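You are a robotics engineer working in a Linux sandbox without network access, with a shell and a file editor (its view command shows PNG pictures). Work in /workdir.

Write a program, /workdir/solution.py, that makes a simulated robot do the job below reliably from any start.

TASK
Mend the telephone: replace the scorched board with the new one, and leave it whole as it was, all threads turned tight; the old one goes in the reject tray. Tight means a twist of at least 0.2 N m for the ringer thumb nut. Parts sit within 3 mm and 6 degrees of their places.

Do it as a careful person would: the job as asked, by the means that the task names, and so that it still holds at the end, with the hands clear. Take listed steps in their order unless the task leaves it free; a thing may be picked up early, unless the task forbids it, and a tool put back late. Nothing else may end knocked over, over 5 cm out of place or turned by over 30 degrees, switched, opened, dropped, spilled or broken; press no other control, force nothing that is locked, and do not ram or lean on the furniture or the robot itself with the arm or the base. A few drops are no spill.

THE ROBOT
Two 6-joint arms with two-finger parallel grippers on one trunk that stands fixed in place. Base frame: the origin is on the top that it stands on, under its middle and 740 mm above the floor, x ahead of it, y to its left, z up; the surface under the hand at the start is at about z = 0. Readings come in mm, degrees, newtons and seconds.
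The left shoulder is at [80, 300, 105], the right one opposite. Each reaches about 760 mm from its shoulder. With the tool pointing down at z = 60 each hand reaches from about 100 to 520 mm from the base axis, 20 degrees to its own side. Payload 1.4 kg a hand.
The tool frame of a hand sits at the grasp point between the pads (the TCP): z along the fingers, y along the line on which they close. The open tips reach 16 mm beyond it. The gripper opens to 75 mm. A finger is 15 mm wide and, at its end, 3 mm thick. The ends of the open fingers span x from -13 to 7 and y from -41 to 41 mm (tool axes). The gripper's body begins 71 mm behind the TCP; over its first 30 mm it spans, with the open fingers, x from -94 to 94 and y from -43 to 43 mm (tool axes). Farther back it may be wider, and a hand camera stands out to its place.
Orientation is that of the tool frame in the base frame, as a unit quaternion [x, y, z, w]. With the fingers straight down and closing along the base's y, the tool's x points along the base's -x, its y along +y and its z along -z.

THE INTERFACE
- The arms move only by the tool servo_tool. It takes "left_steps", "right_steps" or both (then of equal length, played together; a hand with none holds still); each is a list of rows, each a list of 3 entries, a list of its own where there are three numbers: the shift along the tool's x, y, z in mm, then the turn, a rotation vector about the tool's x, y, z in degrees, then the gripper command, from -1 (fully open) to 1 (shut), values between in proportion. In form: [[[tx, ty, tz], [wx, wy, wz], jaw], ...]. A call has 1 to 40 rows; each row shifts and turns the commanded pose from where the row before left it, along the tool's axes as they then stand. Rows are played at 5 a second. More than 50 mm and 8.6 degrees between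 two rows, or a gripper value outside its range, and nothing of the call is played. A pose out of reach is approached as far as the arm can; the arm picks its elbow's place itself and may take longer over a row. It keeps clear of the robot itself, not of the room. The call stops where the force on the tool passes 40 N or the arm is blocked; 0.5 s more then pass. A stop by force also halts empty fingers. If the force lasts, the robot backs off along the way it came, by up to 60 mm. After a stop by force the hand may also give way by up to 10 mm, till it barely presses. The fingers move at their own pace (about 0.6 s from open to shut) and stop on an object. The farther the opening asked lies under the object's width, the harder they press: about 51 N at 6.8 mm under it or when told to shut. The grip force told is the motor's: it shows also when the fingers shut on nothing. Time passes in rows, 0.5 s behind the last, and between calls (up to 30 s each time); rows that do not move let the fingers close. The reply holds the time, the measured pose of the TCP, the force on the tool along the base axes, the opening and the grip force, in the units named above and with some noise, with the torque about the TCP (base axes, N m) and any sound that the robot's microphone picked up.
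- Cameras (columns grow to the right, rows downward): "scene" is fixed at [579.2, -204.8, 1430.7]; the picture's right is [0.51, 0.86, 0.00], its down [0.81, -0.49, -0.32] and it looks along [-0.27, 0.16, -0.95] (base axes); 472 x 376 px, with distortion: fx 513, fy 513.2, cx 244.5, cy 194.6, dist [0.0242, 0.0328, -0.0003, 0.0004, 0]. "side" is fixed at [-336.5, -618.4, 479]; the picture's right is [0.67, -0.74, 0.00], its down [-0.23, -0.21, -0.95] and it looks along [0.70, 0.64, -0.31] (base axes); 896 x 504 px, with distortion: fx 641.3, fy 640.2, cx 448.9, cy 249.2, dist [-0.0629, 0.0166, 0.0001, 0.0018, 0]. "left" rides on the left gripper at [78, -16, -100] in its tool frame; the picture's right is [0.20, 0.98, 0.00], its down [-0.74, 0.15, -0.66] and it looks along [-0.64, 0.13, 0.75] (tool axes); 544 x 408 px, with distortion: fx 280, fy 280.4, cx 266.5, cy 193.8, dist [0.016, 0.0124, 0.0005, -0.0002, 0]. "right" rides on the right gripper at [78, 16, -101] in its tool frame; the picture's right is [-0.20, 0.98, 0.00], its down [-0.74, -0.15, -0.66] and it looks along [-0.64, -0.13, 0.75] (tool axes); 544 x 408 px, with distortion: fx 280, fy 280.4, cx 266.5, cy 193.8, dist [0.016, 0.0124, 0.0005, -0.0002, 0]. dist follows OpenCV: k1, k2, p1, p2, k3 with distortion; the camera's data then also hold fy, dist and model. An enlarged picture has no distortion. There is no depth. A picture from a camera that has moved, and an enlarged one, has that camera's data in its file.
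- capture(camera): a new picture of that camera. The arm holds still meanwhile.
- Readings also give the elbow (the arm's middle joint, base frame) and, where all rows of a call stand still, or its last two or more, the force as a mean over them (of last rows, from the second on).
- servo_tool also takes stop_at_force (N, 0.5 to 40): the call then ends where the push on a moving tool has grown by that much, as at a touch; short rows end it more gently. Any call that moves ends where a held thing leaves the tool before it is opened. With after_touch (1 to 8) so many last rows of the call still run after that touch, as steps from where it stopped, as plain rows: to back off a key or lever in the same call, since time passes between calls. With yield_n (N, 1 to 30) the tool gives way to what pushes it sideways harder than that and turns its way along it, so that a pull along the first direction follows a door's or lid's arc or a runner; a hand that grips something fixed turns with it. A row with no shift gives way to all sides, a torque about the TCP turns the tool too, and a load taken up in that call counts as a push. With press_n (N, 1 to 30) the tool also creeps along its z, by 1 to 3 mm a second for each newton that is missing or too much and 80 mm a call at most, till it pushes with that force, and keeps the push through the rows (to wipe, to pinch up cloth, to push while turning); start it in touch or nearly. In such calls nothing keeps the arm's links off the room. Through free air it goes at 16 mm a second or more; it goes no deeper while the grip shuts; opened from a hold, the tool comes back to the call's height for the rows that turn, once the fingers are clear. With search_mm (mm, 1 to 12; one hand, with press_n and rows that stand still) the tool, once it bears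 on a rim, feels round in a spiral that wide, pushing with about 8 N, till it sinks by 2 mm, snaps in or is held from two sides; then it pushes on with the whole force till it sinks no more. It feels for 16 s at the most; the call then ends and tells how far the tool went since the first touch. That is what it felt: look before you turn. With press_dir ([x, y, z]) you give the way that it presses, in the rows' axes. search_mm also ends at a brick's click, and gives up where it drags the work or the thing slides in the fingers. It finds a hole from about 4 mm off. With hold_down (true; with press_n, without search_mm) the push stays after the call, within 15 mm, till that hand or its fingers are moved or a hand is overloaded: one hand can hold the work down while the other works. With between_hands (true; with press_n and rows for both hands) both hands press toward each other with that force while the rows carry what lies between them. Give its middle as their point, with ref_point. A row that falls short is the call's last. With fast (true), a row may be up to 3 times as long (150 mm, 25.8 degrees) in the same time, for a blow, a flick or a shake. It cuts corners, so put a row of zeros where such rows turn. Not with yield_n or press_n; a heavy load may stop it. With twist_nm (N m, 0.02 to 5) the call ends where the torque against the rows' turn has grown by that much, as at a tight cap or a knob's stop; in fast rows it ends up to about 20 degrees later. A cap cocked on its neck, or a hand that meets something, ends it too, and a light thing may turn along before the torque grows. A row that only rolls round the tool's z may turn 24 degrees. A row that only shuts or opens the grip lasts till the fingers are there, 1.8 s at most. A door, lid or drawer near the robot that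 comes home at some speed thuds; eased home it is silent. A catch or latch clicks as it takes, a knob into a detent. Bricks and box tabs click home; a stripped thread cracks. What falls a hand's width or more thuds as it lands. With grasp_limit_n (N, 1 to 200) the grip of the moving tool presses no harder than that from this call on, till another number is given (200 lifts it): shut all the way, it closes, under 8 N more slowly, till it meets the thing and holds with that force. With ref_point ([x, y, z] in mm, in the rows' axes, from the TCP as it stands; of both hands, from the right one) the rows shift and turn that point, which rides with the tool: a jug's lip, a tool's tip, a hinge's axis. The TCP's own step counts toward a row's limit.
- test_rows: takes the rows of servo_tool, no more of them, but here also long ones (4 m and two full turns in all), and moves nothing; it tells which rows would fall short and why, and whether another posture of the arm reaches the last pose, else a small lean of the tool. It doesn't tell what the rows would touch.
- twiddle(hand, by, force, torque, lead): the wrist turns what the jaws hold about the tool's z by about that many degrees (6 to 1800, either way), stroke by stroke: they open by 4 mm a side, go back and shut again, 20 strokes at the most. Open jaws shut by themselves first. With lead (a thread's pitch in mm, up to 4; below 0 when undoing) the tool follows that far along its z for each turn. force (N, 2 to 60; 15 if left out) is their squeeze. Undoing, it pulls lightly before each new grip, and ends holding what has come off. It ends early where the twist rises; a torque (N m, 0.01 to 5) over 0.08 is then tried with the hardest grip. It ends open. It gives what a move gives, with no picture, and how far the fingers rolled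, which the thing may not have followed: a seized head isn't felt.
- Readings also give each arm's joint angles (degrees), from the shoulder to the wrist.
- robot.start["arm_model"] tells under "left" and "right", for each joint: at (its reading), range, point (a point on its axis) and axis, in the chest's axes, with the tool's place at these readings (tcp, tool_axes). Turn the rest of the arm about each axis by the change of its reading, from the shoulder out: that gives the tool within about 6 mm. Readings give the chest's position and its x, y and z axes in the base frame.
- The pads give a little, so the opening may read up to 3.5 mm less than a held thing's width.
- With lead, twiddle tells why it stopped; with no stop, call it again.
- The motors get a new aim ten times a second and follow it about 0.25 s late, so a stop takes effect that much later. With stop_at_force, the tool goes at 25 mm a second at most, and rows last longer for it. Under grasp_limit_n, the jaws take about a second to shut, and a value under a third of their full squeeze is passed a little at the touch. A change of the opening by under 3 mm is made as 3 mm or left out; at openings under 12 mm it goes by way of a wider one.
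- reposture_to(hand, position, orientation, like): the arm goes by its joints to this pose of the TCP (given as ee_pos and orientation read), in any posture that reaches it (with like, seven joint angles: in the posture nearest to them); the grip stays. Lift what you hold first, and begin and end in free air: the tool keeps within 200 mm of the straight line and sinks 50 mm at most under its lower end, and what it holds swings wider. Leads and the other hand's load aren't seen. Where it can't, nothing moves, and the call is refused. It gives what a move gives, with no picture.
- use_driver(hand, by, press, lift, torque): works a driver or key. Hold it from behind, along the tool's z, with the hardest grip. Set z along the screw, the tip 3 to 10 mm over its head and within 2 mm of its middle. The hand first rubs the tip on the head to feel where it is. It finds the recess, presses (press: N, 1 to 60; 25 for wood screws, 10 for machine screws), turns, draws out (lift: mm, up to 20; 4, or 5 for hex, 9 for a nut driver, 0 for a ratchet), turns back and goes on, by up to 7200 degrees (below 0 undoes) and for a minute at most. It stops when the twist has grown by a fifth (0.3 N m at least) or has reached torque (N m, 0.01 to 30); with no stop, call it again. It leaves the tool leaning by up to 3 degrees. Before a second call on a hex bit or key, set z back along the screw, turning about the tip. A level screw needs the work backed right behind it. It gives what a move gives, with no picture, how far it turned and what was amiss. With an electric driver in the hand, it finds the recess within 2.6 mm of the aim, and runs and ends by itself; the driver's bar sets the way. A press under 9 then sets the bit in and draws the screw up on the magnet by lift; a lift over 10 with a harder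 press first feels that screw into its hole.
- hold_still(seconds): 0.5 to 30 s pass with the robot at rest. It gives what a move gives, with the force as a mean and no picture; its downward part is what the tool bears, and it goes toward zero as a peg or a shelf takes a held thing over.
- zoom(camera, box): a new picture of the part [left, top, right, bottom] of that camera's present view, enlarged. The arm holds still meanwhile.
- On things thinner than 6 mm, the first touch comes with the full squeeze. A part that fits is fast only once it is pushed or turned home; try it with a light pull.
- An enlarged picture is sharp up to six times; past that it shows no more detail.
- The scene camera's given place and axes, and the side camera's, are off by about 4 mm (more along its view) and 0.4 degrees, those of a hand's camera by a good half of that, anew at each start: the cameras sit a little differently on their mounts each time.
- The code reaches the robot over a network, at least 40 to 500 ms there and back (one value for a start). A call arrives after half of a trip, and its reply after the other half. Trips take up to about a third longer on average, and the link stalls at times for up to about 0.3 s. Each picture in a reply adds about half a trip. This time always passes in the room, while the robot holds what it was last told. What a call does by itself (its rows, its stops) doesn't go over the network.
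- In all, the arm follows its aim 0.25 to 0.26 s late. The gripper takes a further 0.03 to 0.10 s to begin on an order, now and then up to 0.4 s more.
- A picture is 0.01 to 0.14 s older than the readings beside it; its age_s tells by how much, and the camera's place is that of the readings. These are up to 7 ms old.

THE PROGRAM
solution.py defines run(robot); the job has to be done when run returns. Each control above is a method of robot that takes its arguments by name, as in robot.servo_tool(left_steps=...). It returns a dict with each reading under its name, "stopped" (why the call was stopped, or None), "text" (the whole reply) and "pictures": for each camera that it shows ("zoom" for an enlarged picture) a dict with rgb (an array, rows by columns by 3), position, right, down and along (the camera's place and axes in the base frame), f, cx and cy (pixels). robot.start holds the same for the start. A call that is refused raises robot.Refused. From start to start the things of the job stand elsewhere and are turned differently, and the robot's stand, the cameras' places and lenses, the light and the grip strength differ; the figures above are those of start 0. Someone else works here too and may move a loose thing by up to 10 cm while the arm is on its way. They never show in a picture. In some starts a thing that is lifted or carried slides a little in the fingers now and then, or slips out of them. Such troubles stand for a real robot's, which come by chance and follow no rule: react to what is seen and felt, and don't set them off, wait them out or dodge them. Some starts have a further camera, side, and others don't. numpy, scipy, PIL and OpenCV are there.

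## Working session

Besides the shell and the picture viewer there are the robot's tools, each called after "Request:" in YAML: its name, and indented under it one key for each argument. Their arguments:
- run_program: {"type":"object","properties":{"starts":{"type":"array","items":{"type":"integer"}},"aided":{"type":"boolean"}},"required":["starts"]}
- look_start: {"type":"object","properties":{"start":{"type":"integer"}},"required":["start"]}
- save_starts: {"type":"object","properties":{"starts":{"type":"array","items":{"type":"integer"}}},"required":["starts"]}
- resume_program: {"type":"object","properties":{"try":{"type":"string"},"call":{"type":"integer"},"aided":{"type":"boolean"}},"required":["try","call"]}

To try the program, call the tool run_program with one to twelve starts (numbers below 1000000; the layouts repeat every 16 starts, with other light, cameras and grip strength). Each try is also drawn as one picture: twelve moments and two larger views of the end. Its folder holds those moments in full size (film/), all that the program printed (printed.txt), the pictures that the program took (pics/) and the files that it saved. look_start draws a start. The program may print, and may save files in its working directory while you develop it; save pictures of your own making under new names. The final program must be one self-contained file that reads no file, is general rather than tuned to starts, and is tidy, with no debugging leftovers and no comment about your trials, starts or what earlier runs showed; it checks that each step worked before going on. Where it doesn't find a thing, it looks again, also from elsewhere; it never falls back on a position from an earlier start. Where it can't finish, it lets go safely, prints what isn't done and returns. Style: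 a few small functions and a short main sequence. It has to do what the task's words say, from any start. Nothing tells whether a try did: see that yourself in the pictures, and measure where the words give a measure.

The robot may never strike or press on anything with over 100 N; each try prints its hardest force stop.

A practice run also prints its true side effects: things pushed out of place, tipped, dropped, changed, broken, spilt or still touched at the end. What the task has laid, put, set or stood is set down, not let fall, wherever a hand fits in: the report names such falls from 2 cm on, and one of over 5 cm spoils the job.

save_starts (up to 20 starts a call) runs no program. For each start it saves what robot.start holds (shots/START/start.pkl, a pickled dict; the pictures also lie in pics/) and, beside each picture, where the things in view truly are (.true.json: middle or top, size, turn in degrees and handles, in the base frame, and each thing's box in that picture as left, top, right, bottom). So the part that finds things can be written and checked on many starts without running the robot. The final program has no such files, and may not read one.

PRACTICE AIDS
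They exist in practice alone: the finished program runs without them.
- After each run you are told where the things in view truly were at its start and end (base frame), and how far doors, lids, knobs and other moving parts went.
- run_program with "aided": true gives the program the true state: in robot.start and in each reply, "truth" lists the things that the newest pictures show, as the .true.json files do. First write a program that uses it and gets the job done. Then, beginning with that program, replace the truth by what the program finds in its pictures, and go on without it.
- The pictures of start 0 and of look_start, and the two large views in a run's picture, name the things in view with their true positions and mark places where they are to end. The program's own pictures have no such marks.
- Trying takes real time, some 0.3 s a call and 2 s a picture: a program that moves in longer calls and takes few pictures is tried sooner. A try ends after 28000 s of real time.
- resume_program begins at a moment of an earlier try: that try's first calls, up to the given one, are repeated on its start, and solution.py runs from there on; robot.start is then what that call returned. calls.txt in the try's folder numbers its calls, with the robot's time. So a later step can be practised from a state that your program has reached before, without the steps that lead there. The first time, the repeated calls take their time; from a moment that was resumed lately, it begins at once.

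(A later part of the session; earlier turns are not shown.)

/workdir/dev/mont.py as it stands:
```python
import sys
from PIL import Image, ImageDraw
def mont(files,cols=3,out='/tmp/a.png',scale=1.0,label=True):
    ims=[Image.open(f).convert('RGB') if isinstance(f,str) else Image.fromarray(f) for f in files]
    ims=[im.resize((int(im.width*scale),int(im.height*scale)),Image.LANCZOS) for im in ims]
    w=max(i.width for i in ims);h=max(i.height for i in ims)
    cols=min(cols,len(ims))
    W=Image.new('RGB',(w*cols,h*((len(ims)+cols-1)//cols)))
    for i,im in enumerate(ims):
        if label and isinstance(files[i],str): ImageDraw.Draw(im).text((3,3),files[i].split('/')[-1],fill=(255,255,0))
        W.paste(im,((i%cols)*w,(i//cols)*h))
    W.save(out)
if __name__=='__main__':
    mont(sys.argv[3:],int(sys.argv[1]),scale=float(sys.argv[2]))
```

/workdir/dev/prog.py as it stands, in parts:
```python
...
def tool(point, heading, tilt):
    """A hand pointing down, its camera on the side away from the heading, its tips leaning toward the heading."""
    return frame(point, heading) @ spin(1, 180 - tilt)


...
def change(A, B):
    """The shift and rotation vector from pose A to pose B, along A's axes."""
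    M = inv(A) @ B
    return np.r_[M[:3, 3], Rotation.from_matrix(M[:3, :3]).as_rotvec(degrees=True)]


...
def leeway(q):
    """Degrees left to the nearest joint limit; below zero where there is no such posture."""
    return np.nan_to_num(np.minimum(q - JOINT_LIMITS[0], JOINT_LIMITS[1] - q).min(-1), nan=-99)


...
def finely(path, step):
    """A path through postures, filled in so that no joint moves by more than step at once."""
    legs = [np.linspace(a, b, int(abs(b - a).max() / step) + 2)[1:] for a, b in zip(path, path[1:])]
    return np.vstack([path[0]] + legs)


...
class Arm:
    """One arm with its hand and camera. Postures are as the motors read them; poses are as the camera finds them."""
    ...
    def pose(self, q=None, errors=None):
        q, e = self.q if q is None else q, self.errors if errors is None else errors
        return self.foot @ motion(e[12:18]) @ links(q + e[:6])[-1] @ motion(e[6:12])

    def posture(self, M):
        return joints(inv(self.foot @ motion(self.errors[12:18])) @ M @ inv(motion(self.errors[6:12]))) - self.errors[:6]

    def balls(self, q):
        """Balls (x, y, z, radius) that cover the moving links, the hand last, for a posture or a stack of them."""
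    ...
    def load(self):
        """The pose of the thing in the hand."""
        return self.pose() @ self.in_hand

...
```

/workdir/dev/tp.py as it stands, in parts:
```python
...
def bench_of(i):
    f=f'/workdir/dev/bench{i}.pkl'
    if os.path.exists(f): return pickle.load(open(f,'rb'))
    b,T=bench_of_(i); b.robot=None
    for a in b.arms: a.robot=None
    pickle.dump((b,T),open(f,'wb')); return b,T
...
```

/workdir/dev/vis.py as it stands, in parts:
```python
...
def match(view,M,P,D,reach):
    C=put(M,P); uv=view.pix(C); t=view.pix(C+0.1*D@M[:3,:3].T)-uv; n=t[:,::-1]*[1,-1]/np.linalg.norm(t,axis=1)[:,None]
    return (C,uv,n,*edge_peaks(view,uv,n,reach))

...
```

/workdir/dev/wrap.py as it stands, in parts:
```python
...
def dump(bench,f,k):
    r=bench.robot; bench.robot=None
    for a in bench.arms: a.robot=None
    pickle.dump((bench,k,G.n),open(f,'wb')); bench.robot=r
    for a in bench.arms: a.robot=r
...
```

```bash
cd /workdir/runs && d=$(ls -d 024*); cut -c1-150 $d/log.txt | head -42; echo ...; tail -22 $d/log.txt | cut -c1-150; tail -1 $d/calls.txt
```

```text
  94     0  ==== STEP 4 put_aside left nut real 0
  94     0  unscrew left nut left tilt12
  94     0   reach_for left nut left tilt12
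  97   180    look base [0.46 0.46 0.45] [0.82 0.82] moved [0.0, -0.2, 0.0, -0.2, 0.0, 0.1] arm [-0.0, -0.1, -0.1] T[11.5, 2.0, 0.0, -1.0] 0
  99   182    look base [0.45 0.45 0.45] [0.82 0.82] moved [-0.0, 0.7, -0.2, -0.1, 0.0, 0.1] arm [-0.1, -0.1, -0.2] T[11.4, 2.7, -0.2, -0.9] 0
 100   184    settle 1 [0.6, -0.1, 0.5, -0.0, -0.0, 0.1]
 103   188    settle 2 [-0.4, 0.1, -0.1, 0.0, -0.1, 0.3]
 104   189   jaws 0 -> 23.8 [0.8, 0.1, -0.6]
 105   190    press 10 [-0.6, -0.4, -0.4] F [-0.1  0.   9.1]
 107   198   stroke to 510 at 150 F [ 0.2  0.4 10.5] [0.32 0.22 0.02] off [-2.5, 2.1, 30.6]
 108   198   jaws 44 -> 43.8 [-0.1, -0.0, 0.1]
 109   198   look base [0.52 0.52 0.52] [0.66 0.66] moved [-0.8, 1.1, 0.3, -0.1, -0.1, 0.2] arm [0.4, -0.2, -0.0] T[10.7, 3.8, 0.3, -0.7] 0
 111   205    look base [0.47 0.47 0.48] [0.78 0.78] moved [0.8, -0.8, 0.1, -0.2, 0.1, -0.1] arm [0.2, 0.3, -0.2] T[11.5, 3.0, 0.1, -0.8] 0
 111   205   nut_height -0.3
 111   205   settle 0 [0.9, 0.5, 0.1, -0.1, -0.0, -0.2]
 112   207   jaws 0 -> 23.8 [-0.4, -0.1, 0.1]
 113   208    press 10 [-0.6, -0.1, -0.3] F [-2.3  1.5  9.8]
 115   216   stroke to 510 at 150 F [-0.6  1.6  9.2] [-0.15 -0.16 -0.07] off [-0.2, 1.0, 30.2]
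 116   216   jaws 44 -> 43.8 [0.0, 0.0, -0.0]
 117   216   look base [0.5  0.5  0.51] [0.68 0.68] moved [0.1, 0.3, 0.3, -0.1, -0.1, 0.1] arm [0.1, 0.0, 0.1] T[11.6, 3.3, 0.3, -0.8] 0
 119   223    look base [0.46 0.46 0.48] [0.78 0.78] moved [-0.2, 0.3, -0.1, -0.1, 0.2, -0.0] arm [-0.0, 0.0, -0.0] T[11.4, 3.6, -0.1, -0.8] 0
 119   223   nut_height -0.0
 120   224   settle 1 [0.1, -0.1, 0.4, -0.0, -0.0, -0.2]
 121   226   jaws 0 -> 23.8 [-0.1, -0.3, -1.4]
 122   227    press 10 [-0.2, 0.0, -0.3] F [-0.4 -0.2 10.2]
 124   234   stroke to 510 at 150 F [-0.3  0.1  9.8] [ 0.19  0.05 -0.02] off [-0.4, 0.9, 31.5]
 125   235   jaws 44 -> 43.8 [0.1, -0.1, -0.0]
 126   235   look base [0.5  0.5  0.51] [0.67 0.67] moved [0.3, -0.2, 0.3, -0.0, -0.0, -0.1] arm [0.0, 0.0, 0.1] T[11.7, 3.4, 0.3, -0.9] 0
 128   242    look base [0.46 0.46 0.47] [0.78 0.78] moved [0.2, 0.0, 0.0, -0.0, 0.2, -0.0] arm [0.0, 0.0, -0.0] T[12.0, 3.5, 0.0, -0.9] 0
 128   242   nut_height 0.5
 128   242   settle 0 [-0.5, -0.5, 1.0, 0.1, -0.1, -0.2]
 129   243   jaws 0 -> 23.8 [0.1, 0.2, -0.0]
 130   245    press 10 [-0.2, 0.0, -0.4] F [-1.1  0.4  8.1]
 132   252   stroke to 510 at 150 F [-1.2  1.3  8.6] [-0.2  -0.27  0.01] off [-2.5, 2.2, 29.3]
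 133   253   jaws 44 -> 43.8 [0.8, 0.1, -0.2]
 134   253   look base [0.5  0.12 0.5 ] [0.66 0.58] moved [-0.4, 0.3, 0.2, -0.1, -0.1, 0.0] arm [0.0, 0.0, 0.0] T[11.6, 3.7, 0.2, -0.8] 0
 136   260    look base [0.46 0.46 0.46] [0.78 0.78] moved [0.1, -0.6, 0.2, -0.1, 0.2, -0.1] arm [0.0, 0.1, 0.0] T[11.7, 3.2, 0.2, -0.9] 0
 136   260   nut_height 0.9
 136   260   settle 0 [0.4, -0.9, 0.0, 0.4, 0.1, -0.3]
 137   262   jaws 0 -> 23.8 [-0.4, 0.6, 0.0]
 138   263    press 10 [-0.1, -0.0, -0.4] F [0.3 0.7 9. ]
 140   270   stroke to 510 at 150 F [-2.9  1.2  8.4] [-0.11 -0.31 -0.01] off [-1.8, 1.7, 30.2]
...
 377   756   held ringer [0.45] slid [-0.3, -0.3, 0.8, -0.7, -0.4, 0.4] o 40.2 T[8.9, 4.1, 1.7, -0.5] 0
 377   756  carry
 378   761  set_down
 379   761   held ringer [0.46] slid [0.1, 0.0, 0.0, -0.5, 0.1, -0.3] o 40.2 T[2.1, -8.1, 0.7, -1.5] 1
 380   762     !  ["left hand out of reach, approached as far as the arm can: row 4 (row 4: the arm would meet the robot's body; short by 11.0 mm and 
 381   763     !  ["left hand out of reach, approached as far as the arm can: row 1 (row 1: the arm would meet the robot's body; short by 40.0 mm and 
 382   764     !  ["left hand out of reach, approached as far as the arm can: row 1 (row 1: the arm would meet the robot's body; short by 39.0 mm and 
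 383   765     !  ["left hand out of reach, approached as far as the arm can: row 1 (row 1: the arm would meet the robot's body; short by 40.0 mm and 
 384   766     !  ["left hand out of reach, approached as far as the arm can: row 1 (row 1: the arm would meet the robot's body; short by 37.0 mm and 
 385   766     !  ["left hand out of reach, approached as far as the arm can: row 1 (row 1: the arm would meet the robot's body; short by 35.0 mm and 
 386   767     !  ["left hand out of reach, approached as far as the arm can: row 1 (row 1: the arm would meet the robot's body; short by 34.0 mm and 
 386   767   settle 7 [-3.6, 1.8, -39.8, 0.0, -0.6, 0.3]
 387   768      !  ["left hand out of reach, approached as far as the arm can: row 2 (row 2: the arm would meet the robot's body; short by 5.0 mm and 
 387   768   touch_down 49.6
 387   768  EXC Traceback (most recent call last):
  File "/workdir/dev/prog.py", line 1384, in run
  File "/workdir/dev/prog.py", line 1377, in attempt
  File "/workdir/dev/prog.py", line 1354, in put_aside
  File "/workdir/dev/prog.py", line 1160, in set_down
prog.Trouble: something is in the way of the ringer

 387   768  real 655
387 768.2 s servo_tool
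```

```bash
cd /workdir/runs && grep -m1 "robot's body" 024_start0/log.txt; grep -E "nut_height|STEP|touch_down|held|look (left|right)" 024_start0/log.txt | cut -c1-130 | awk '/nut_height/{printf "%s ",$NF; next}{print}'; cat > /workdir/solution.py <<'E'
import sys,re; sys.path.insert(0,'/workdir/dev')
from dv import *
def run(robot):
    log=open('log.txt','w'); P=lambda *a:print(*a,file=log,flush=True)
    a=Arm(robot,'left'); rng=np.random.default_rng(0); out=[]
    while len(out)<260:
        M=tool((rng.uniform(-80,200),rng.uniform(-30,300),rng.choice([15,40,80,140])),rng.uniform(0,360),rng.choice([0,6,12,24])); q=a.posture(M)
        if leeway(q)<3: continue
        path=finely([a.q,q],12)[1:]; A=a.aim; rows=[]
        for p in path:
            B=a.pose(p); x=change(A,B); rows.append([x[:3].tolist(),x[3:].tolist(),-1.0]); A=B
        r=robot.test_rows(left_steps=rows); out.append((q,len(rows),r['text']))
    pickle.dump(out,open('probe.pkl','wb'))
E
```

```text
 380   762     !  ["left hand out of reach, approached as far as the arm can: row 4 (row 4: the arm would meet the robot's body; short by 11.0 mm and 0.0 degrees)"]
  94     0  ==== STEP 4 put_aside left nut real 0
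-0.3 -0.0 0.5 0.9 1.4 1.9 2.4 2.9 3.5 3.8 4.3 4.7  217   428    held left nut [0.54] slid [1.3, 0.3, 0.3, 0.1, -0.1, 0.0] o 23.4 T[-9.7, -6.4, -0.2, -166.7] 1
 220   440   held left nut [0.61] slid [0.2, 0.1, -0.1, 0.0, -0.2, -0.0] o 23.4 T[-6.1, 7.5, -2.7, -166.4] 0
 222   445   touch_down -2.9
 227   451   look left nut [0.57 0.59 0.56] [0.8  0.82] moved [0.5, -0.7, -0.0, -0.0, 0.0, 0.1] arm [-0.3, -0.1, -0.3] T[-6.2, 7.9
 227   451  ==== STEP 5 put_aside right nut real 261
0.4 0.8 1.1 1.5 2.0 2.6 3.0 3.6 4.0 4.5 4.9 5.6  353   717    held right nut [0.56] slid [-0.0, 0.6, -0.3, 0.2, -0.5, -0.0] o 23.4 T[-12.6, -2.0, 0.1, 176.2] 2
 355   724   held right nut [0.54] slid [0.1, 0.3, 0.0, 0.2, -0.3, -0.0] o 23.4 T[4.4, -9.4, -2.6, 176.2] 2
 357   728   touch_down -3.2
 362   734   look right nut [0.55 0.53 0.55] [0.84 0.85] moved [1.1, -1.1, -0.1, 0.0, -0.0, -0.4] arm [0.0, 0.4, -0.5] T[2.8, -9.3
 362   734  ==== STEP 6 put_aside ringer real 621
 377   756   held ringer [0.45] slid [-0.3, -0.3, 0.8, -0.7, -0.4, 0.4] o 40.2 T[8.9, 4.1, 1.7, -0.5] 0
 379   761   held ringer [0.46] slid [0.1, 0.0, 0.0, -0.5, 0.1, -0.3] o 40.2 T[2.1, -8.1, 0.7, -1.5] 1
 387   768   touch_down 49.6
```

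Request:
run_program:
  starts: [0]
  aided: true

```text
start 0: the program ran to its end; ended at 20 s after 260 calls; force stops 0; side effects: none; picture: runs/025_start0/film.png
truly, at the start (base frame, mm): telephone base middle [270.0, 72.0, 16.0], turned -91.0 degrees; new board middle [262.0, 423.0, 20.0], turned -88.0 degrees; telephone keypad middle [220.0, 73.0, 41.0], turned -91.0 degrees; telephone handset middle [322.0, 71.0, 95.0], turned -91.0 degrees; telephone housing middle [270.0, 72.0, 62.0], turned -91.0 degrees; reject tray top [345.0, -250.0, 4.0], turned -90.0 degrees; reject tray middle [345.0, -250.0, 16.0], turned -90.0 degrees; leaflet middle [576.0, 180.0, 133.0], turned -87.0 degrees; antistatic pad middle [262.0, 422.0, 4.0], turned -91.0 degrees; closure cover middle [365.0, -505.0, 22.0], turned 0.0 degrees; cover thumb nut middle [359.0, -640.0, 8.0], turned 90.0 degrees; tray thumb nut middle [485.0, -640.0, 8.0], turned 90.0 degrees; cover thumb nut middle [297.0, -640.0, 8.0], turned 90.0 degrees; cover thumb nut middle [235.0, -640.0, 8.0], turned 90.0 degrees
truly, at the end (base frame, mm): telephone base middle [270.0, 72.0, 16.0], turned -91.0 degrees; new board middle [262.0, 423.0, 20.0], turned -88.0 degrees; telephone keypad middle [220.0, 73.0, 41.0], turned -91.0 degrees; telephone handset middle [322.0, 71.0, 95.0], turned -91.0 degrees; telephone housing middle [270.0, 72.0, 62.0], turned -91.0 degrees; reject tray top [345.0, -250.0, 4.0], turned -90.0 degrees; reject tray middle [345.0, -250.0, 16.0], turned -90.0 degrees; leaflet middle [576.0, 180.0, 133.0], turned -87.0 degrees; antistatic pad middle [262.0, 422.0, 4.0], turned -91.0 degrees; closure cover middle [365.0, -505.0, 22.0], turned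 0.0 degrees; cover thumb nut middle [359.0, -640.0, 8.0], turned 90.0 degrees; tray thumb nut middle [485.0, -640.0, 8.0], turned 90.0 degrees; cover thumb nut middle [297.0, -640.0, 8.0], turned 90.0 degrees; cover thumb nut middle [235.0, -640.0, 8.0], turned 90.0 degrees
```

```bash
cd /workdir/runs/025_start0 && python3 -c "
import pickle,re,collections
o=pickle.load(open('probe.pkl','rb'))
c=collections.Counter(re.sub(r'[-0-9.]+','N',t)[:260] for q,n,t in o)
for k,v in c.most_common(4): print(v,k)
print([t for q,n,t in o if 'body' in t][0])"
```

```text
126 every row is in reach
31 left hand would fall short: row N (row N: the arm would meet the robot's body; short by N mm and N degrees; no clear posture reaches the last pose from here; it does with the tool turned by [N, N, N] degrees about the base axes)
23 left hand would fall short: row N (row N: the arm would meet the robot's body; short by N mm and N degrees; no clear posture reaches the last pose from here)
19 left hand would fall short: row N, N, N (row N: the arm would meet the robot's body; short by N mm and N degrees; no clear posture reaches the last pose from here)
left hand would fall short: row 7 (row 7: the arm would meet the robot's body; short by 31.0 mm and 12.0 degrees; no clear posture reaches the last pose from here)
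```

```bash
cd /workdir/dev && cat > t15.py <<'E'
from tp import *
import re
o=pickle.load(open('../runs/025_start0/probe.pkl','rb')); b,T=bench_of(0); a=b.arms[0]
Q=np.array([q for q,n,t in o]); lab=[]
for q,n,t in o:
    m=re.match(r'left hand would fall short: row ([\d, ]+)',t); lab.append(bool(m) and n in map(int,m.group(1).replace(',',' ').split()))
lab=np.array(lab); B=a.balls(Q); P=a.pose(Q)[:,:3,3]
own=gap(B[:,ARM_BALLS:],a.foot,(-48,-48,0),(48,48,220)); print(lab.sum(),len(lab),'own',np.sort(own[~lab])[:8])
res=[]
for x0,x1,y,z in product((-250,-100,-60),range(0,120,10),range(80,220,10),(30,60,100,150,200,800)):
    g=gap(B,np.eye(4),(x0,-y,0),(x1,y,z)); pred=(g<0)|(own<0)
    res.append(((pred!=lab).sum(),(lab&~pred).sum(),x0,x1,y,z))
print(np.array(sorted(res)[:6])); print(np.array(sorted(res,key=lambda r:(r[1],r[0]))[:6]))
_,_,x0,x1,y,z=sorted(res)[0]; g=gap(B,np.eye(4),(x0,-y,0),(x1,y,z))
for k in np.where(((g<0)|(own<0))!=lab)[0]: print(lab[k],P[k].round(),Q[k].round(),g[k].round(),own[k].round(),o[k][2][28:100] if lab[k] else '')
E
python3 t15.py
```

```text
134 260 own [-13.08  -9.98  -9.31  -7.73  -3.48  -2.7    0.02   6.19]
[[  38   12 -250    0  120  150]
 [  38   12 -250    0  130  150]
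 [  38   12 -100    0  120  150]
 [  38   12 -100    0  130  150]
 [  39    9 -250   10  120  150]
 [  39    9 -100   10  120  150]]
[[  95    0 -250   90  180  150]
 [  95    0 -100   90  180  150]
 [  95    0  -60   90  180  150]
 [  96    0 -250   90  190  150]
 [  96    0 -250   90  200  150]
 [  96    0 -250   90  210  150]]
False [98. 59. 40.] [-71.  -1. 126.  56.   0. -77.] -2.0 117.0 
False [92. 97. 40.] [-89. -14. 136.  55.  24. -81.] -47.0 82.0 
True [132. 134.  40.] [-67. -20. 139.  48.  -2.  10.] 63.0 2.0 row 6 (row 6: the arm would meet the robot's body; short by 4.0 mm and 1
False [ -5. 148.  80.] [-104.  -23.  132.   70.    6.  -79.] -34.0 44.0 
False [ 27. 112.  40.] [-92. -15. 136.  58.   6. -84.] -35.0 70.0 
False [ 77. 161.  80.] [-100.  -28.  136.   72.   -0.   70.] -10.0 23.0 
False [80.  1. 40.] [ -81.    8.  115.   59.    6. -108.] -16.0 156.0 
False [ 53. 111.  80.] [-98. -15. 127.  64.  -5.  51.] -21.0 58.0 
True [ 63. -22.  80.] [-84.  18.  93.  68.   0. -42.] 11.0 210.0 row 7 (row 7: the arm would meet the robot's body; short by 6.0 mm and 1
True [-15. 217.  40.] [-130.  -39.  148.   60.    6.  -31.] 17.0 4.0 row 10, 11 (row 10: the arm would meet the robot's body; short by 7.0 mm
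False [151. 195.  80.] [-41. -41. 141.  63. -17.  44.] 88.0 -3.0 
False [195. 160.  80.] [-44. -30. 138.  49.  -6.  13.] 129.0 -10.0 
True [74. 33. 40.] [-86.  12. 112.  57.   0.  -5.] 5.0 120.0 row 8 (row 8: the arm would meet the robot's body; short by 21.0 mm and 
True [106. 188.  40.] [-87. -30. 146.  64.  -0.  64.] 29.0 10.0 row 8 (row 8: the arm would meet the robot's body; short by 33.0 mm and 
True [112. 163.  40.] [-80. -18. 139.  59.  -0.  39.] 12.0 7.0 row 7 (row 7: the arm would meet the robot's body; short by 4.0 mm and 2
False [ 67. 123.  40.] [-88.  -8. 132.  56.  -0.   0.] -5.0 27.0 
True [175. 281.  80.] [-22. -43. 141.  72.  22. -64.] 102.0 8.0 row 6 (row 6: the arm would meet the robot's body; short by 4.0 mm and 1
False [ 65. 100.  15.] [-81.  -6. 135.  60. -22. 113.] -8.0 73.0 
False [-21. 105. 140.] [-106.  -15.  113.   83.    6. -104.] -26.0 75.0 
False [135.  78.  40.] [-78.  -8. 131.  52.  23. -77.] -3.0 104.0 
False [ 28.  66. 140.] [-94. -19. 117.  61. -13.  32.] -15.0 62.0 
True [175. 243.  40.] [-38. -37. 148.  63.  23. -76.] 80.0 9.0 row 7 (row 7: the arm would meet the robot's body; short by 12.0 mm and 
False [ 51. 153.  80.] [-93. -24. 133.  65.   0.  -4.] -17.0 -13.0 
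True [ 89.   2. 140.] [-90.   2.  98.  73.  23. -74.] 30.0 178.0 row 8 (row 8: the arm would meet the robot's body; short by 29.0 mm and 
False [73. 92. 80.] [-84. -13. 125.  68.  12. -90.] -8.0 84.0 
False [118. 199. 140.] [-60. -30. 122.  82.   0.  -1.] 81.0 -8.0 
True [ 22.  33. 140.] [-96.  -0. 100.  82.  12. -98.] 15.0 145.0 row 8, 9 (row 8: the arm would meet the robot's body; short by 24.0 mm a
False [ 77. -12.  15.] [-85.  13. 114.  54.  12. -96.] -41.0 184.0 
False [96.  9. 15.] [-77.  16. 112.  52.   0. -46.] -3.0 192.0 
False [51. 89. 80.] [ -90.  -13.  125.   70.   12. -101.] -8.0 81.0 
False [89. 96. 80.] [-94. -17. 130.  68.  -0. 105.] -19.0 64.0 
True [114.   0.  15.] [-76.  14. 114.  49.   5. -57.] 0.0 191.0 row 7 (row 7: the arm would meet the robot's body; short by 10.0 mm and 
False [37. 90. 80.] [-92. -24. 134.  50. -13.  33.] -28.0 38.0 
False [176. 247.  80.] [-43. -31. 137.  74.  -0.  70.] 107.0 -9.0 
False [193. 219.  80.] [-29. -15. 128.  67.   0.  -8.] 140.0 -3.0 
True [-50. 177.  80.] [-135.  -24.  132.   73.  -12.   97.] 4.0 22.0 row 9, 10, 11, 12 (row 9: the arm would meet the robot's body; short by 
False [ 51. 158.  80.] [-97. -30. 136.  70. -11.  67.] -11.0 26.0 
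False [ 79. 108.  40.] [-92. -15. 136.  58.  -6.  81.] -11.0 73.0 
```

```bash
cd /workdir; wc -l dev/p*.py; ls runs | tail -8
```

```text
   284 dev/p1_vision.py
    97 dev/p2_models.py
   213 dev/p3_arm.py
   157 dev/p4_bench.py
   247 dev/p5_plan.py
   388 dev/p6_skills.py
  1386 dev/prog.py
  2772 total
020_start0
020_start21
021_start0
022_start0
022_start3
023_start0
024_start0
025_start0
```

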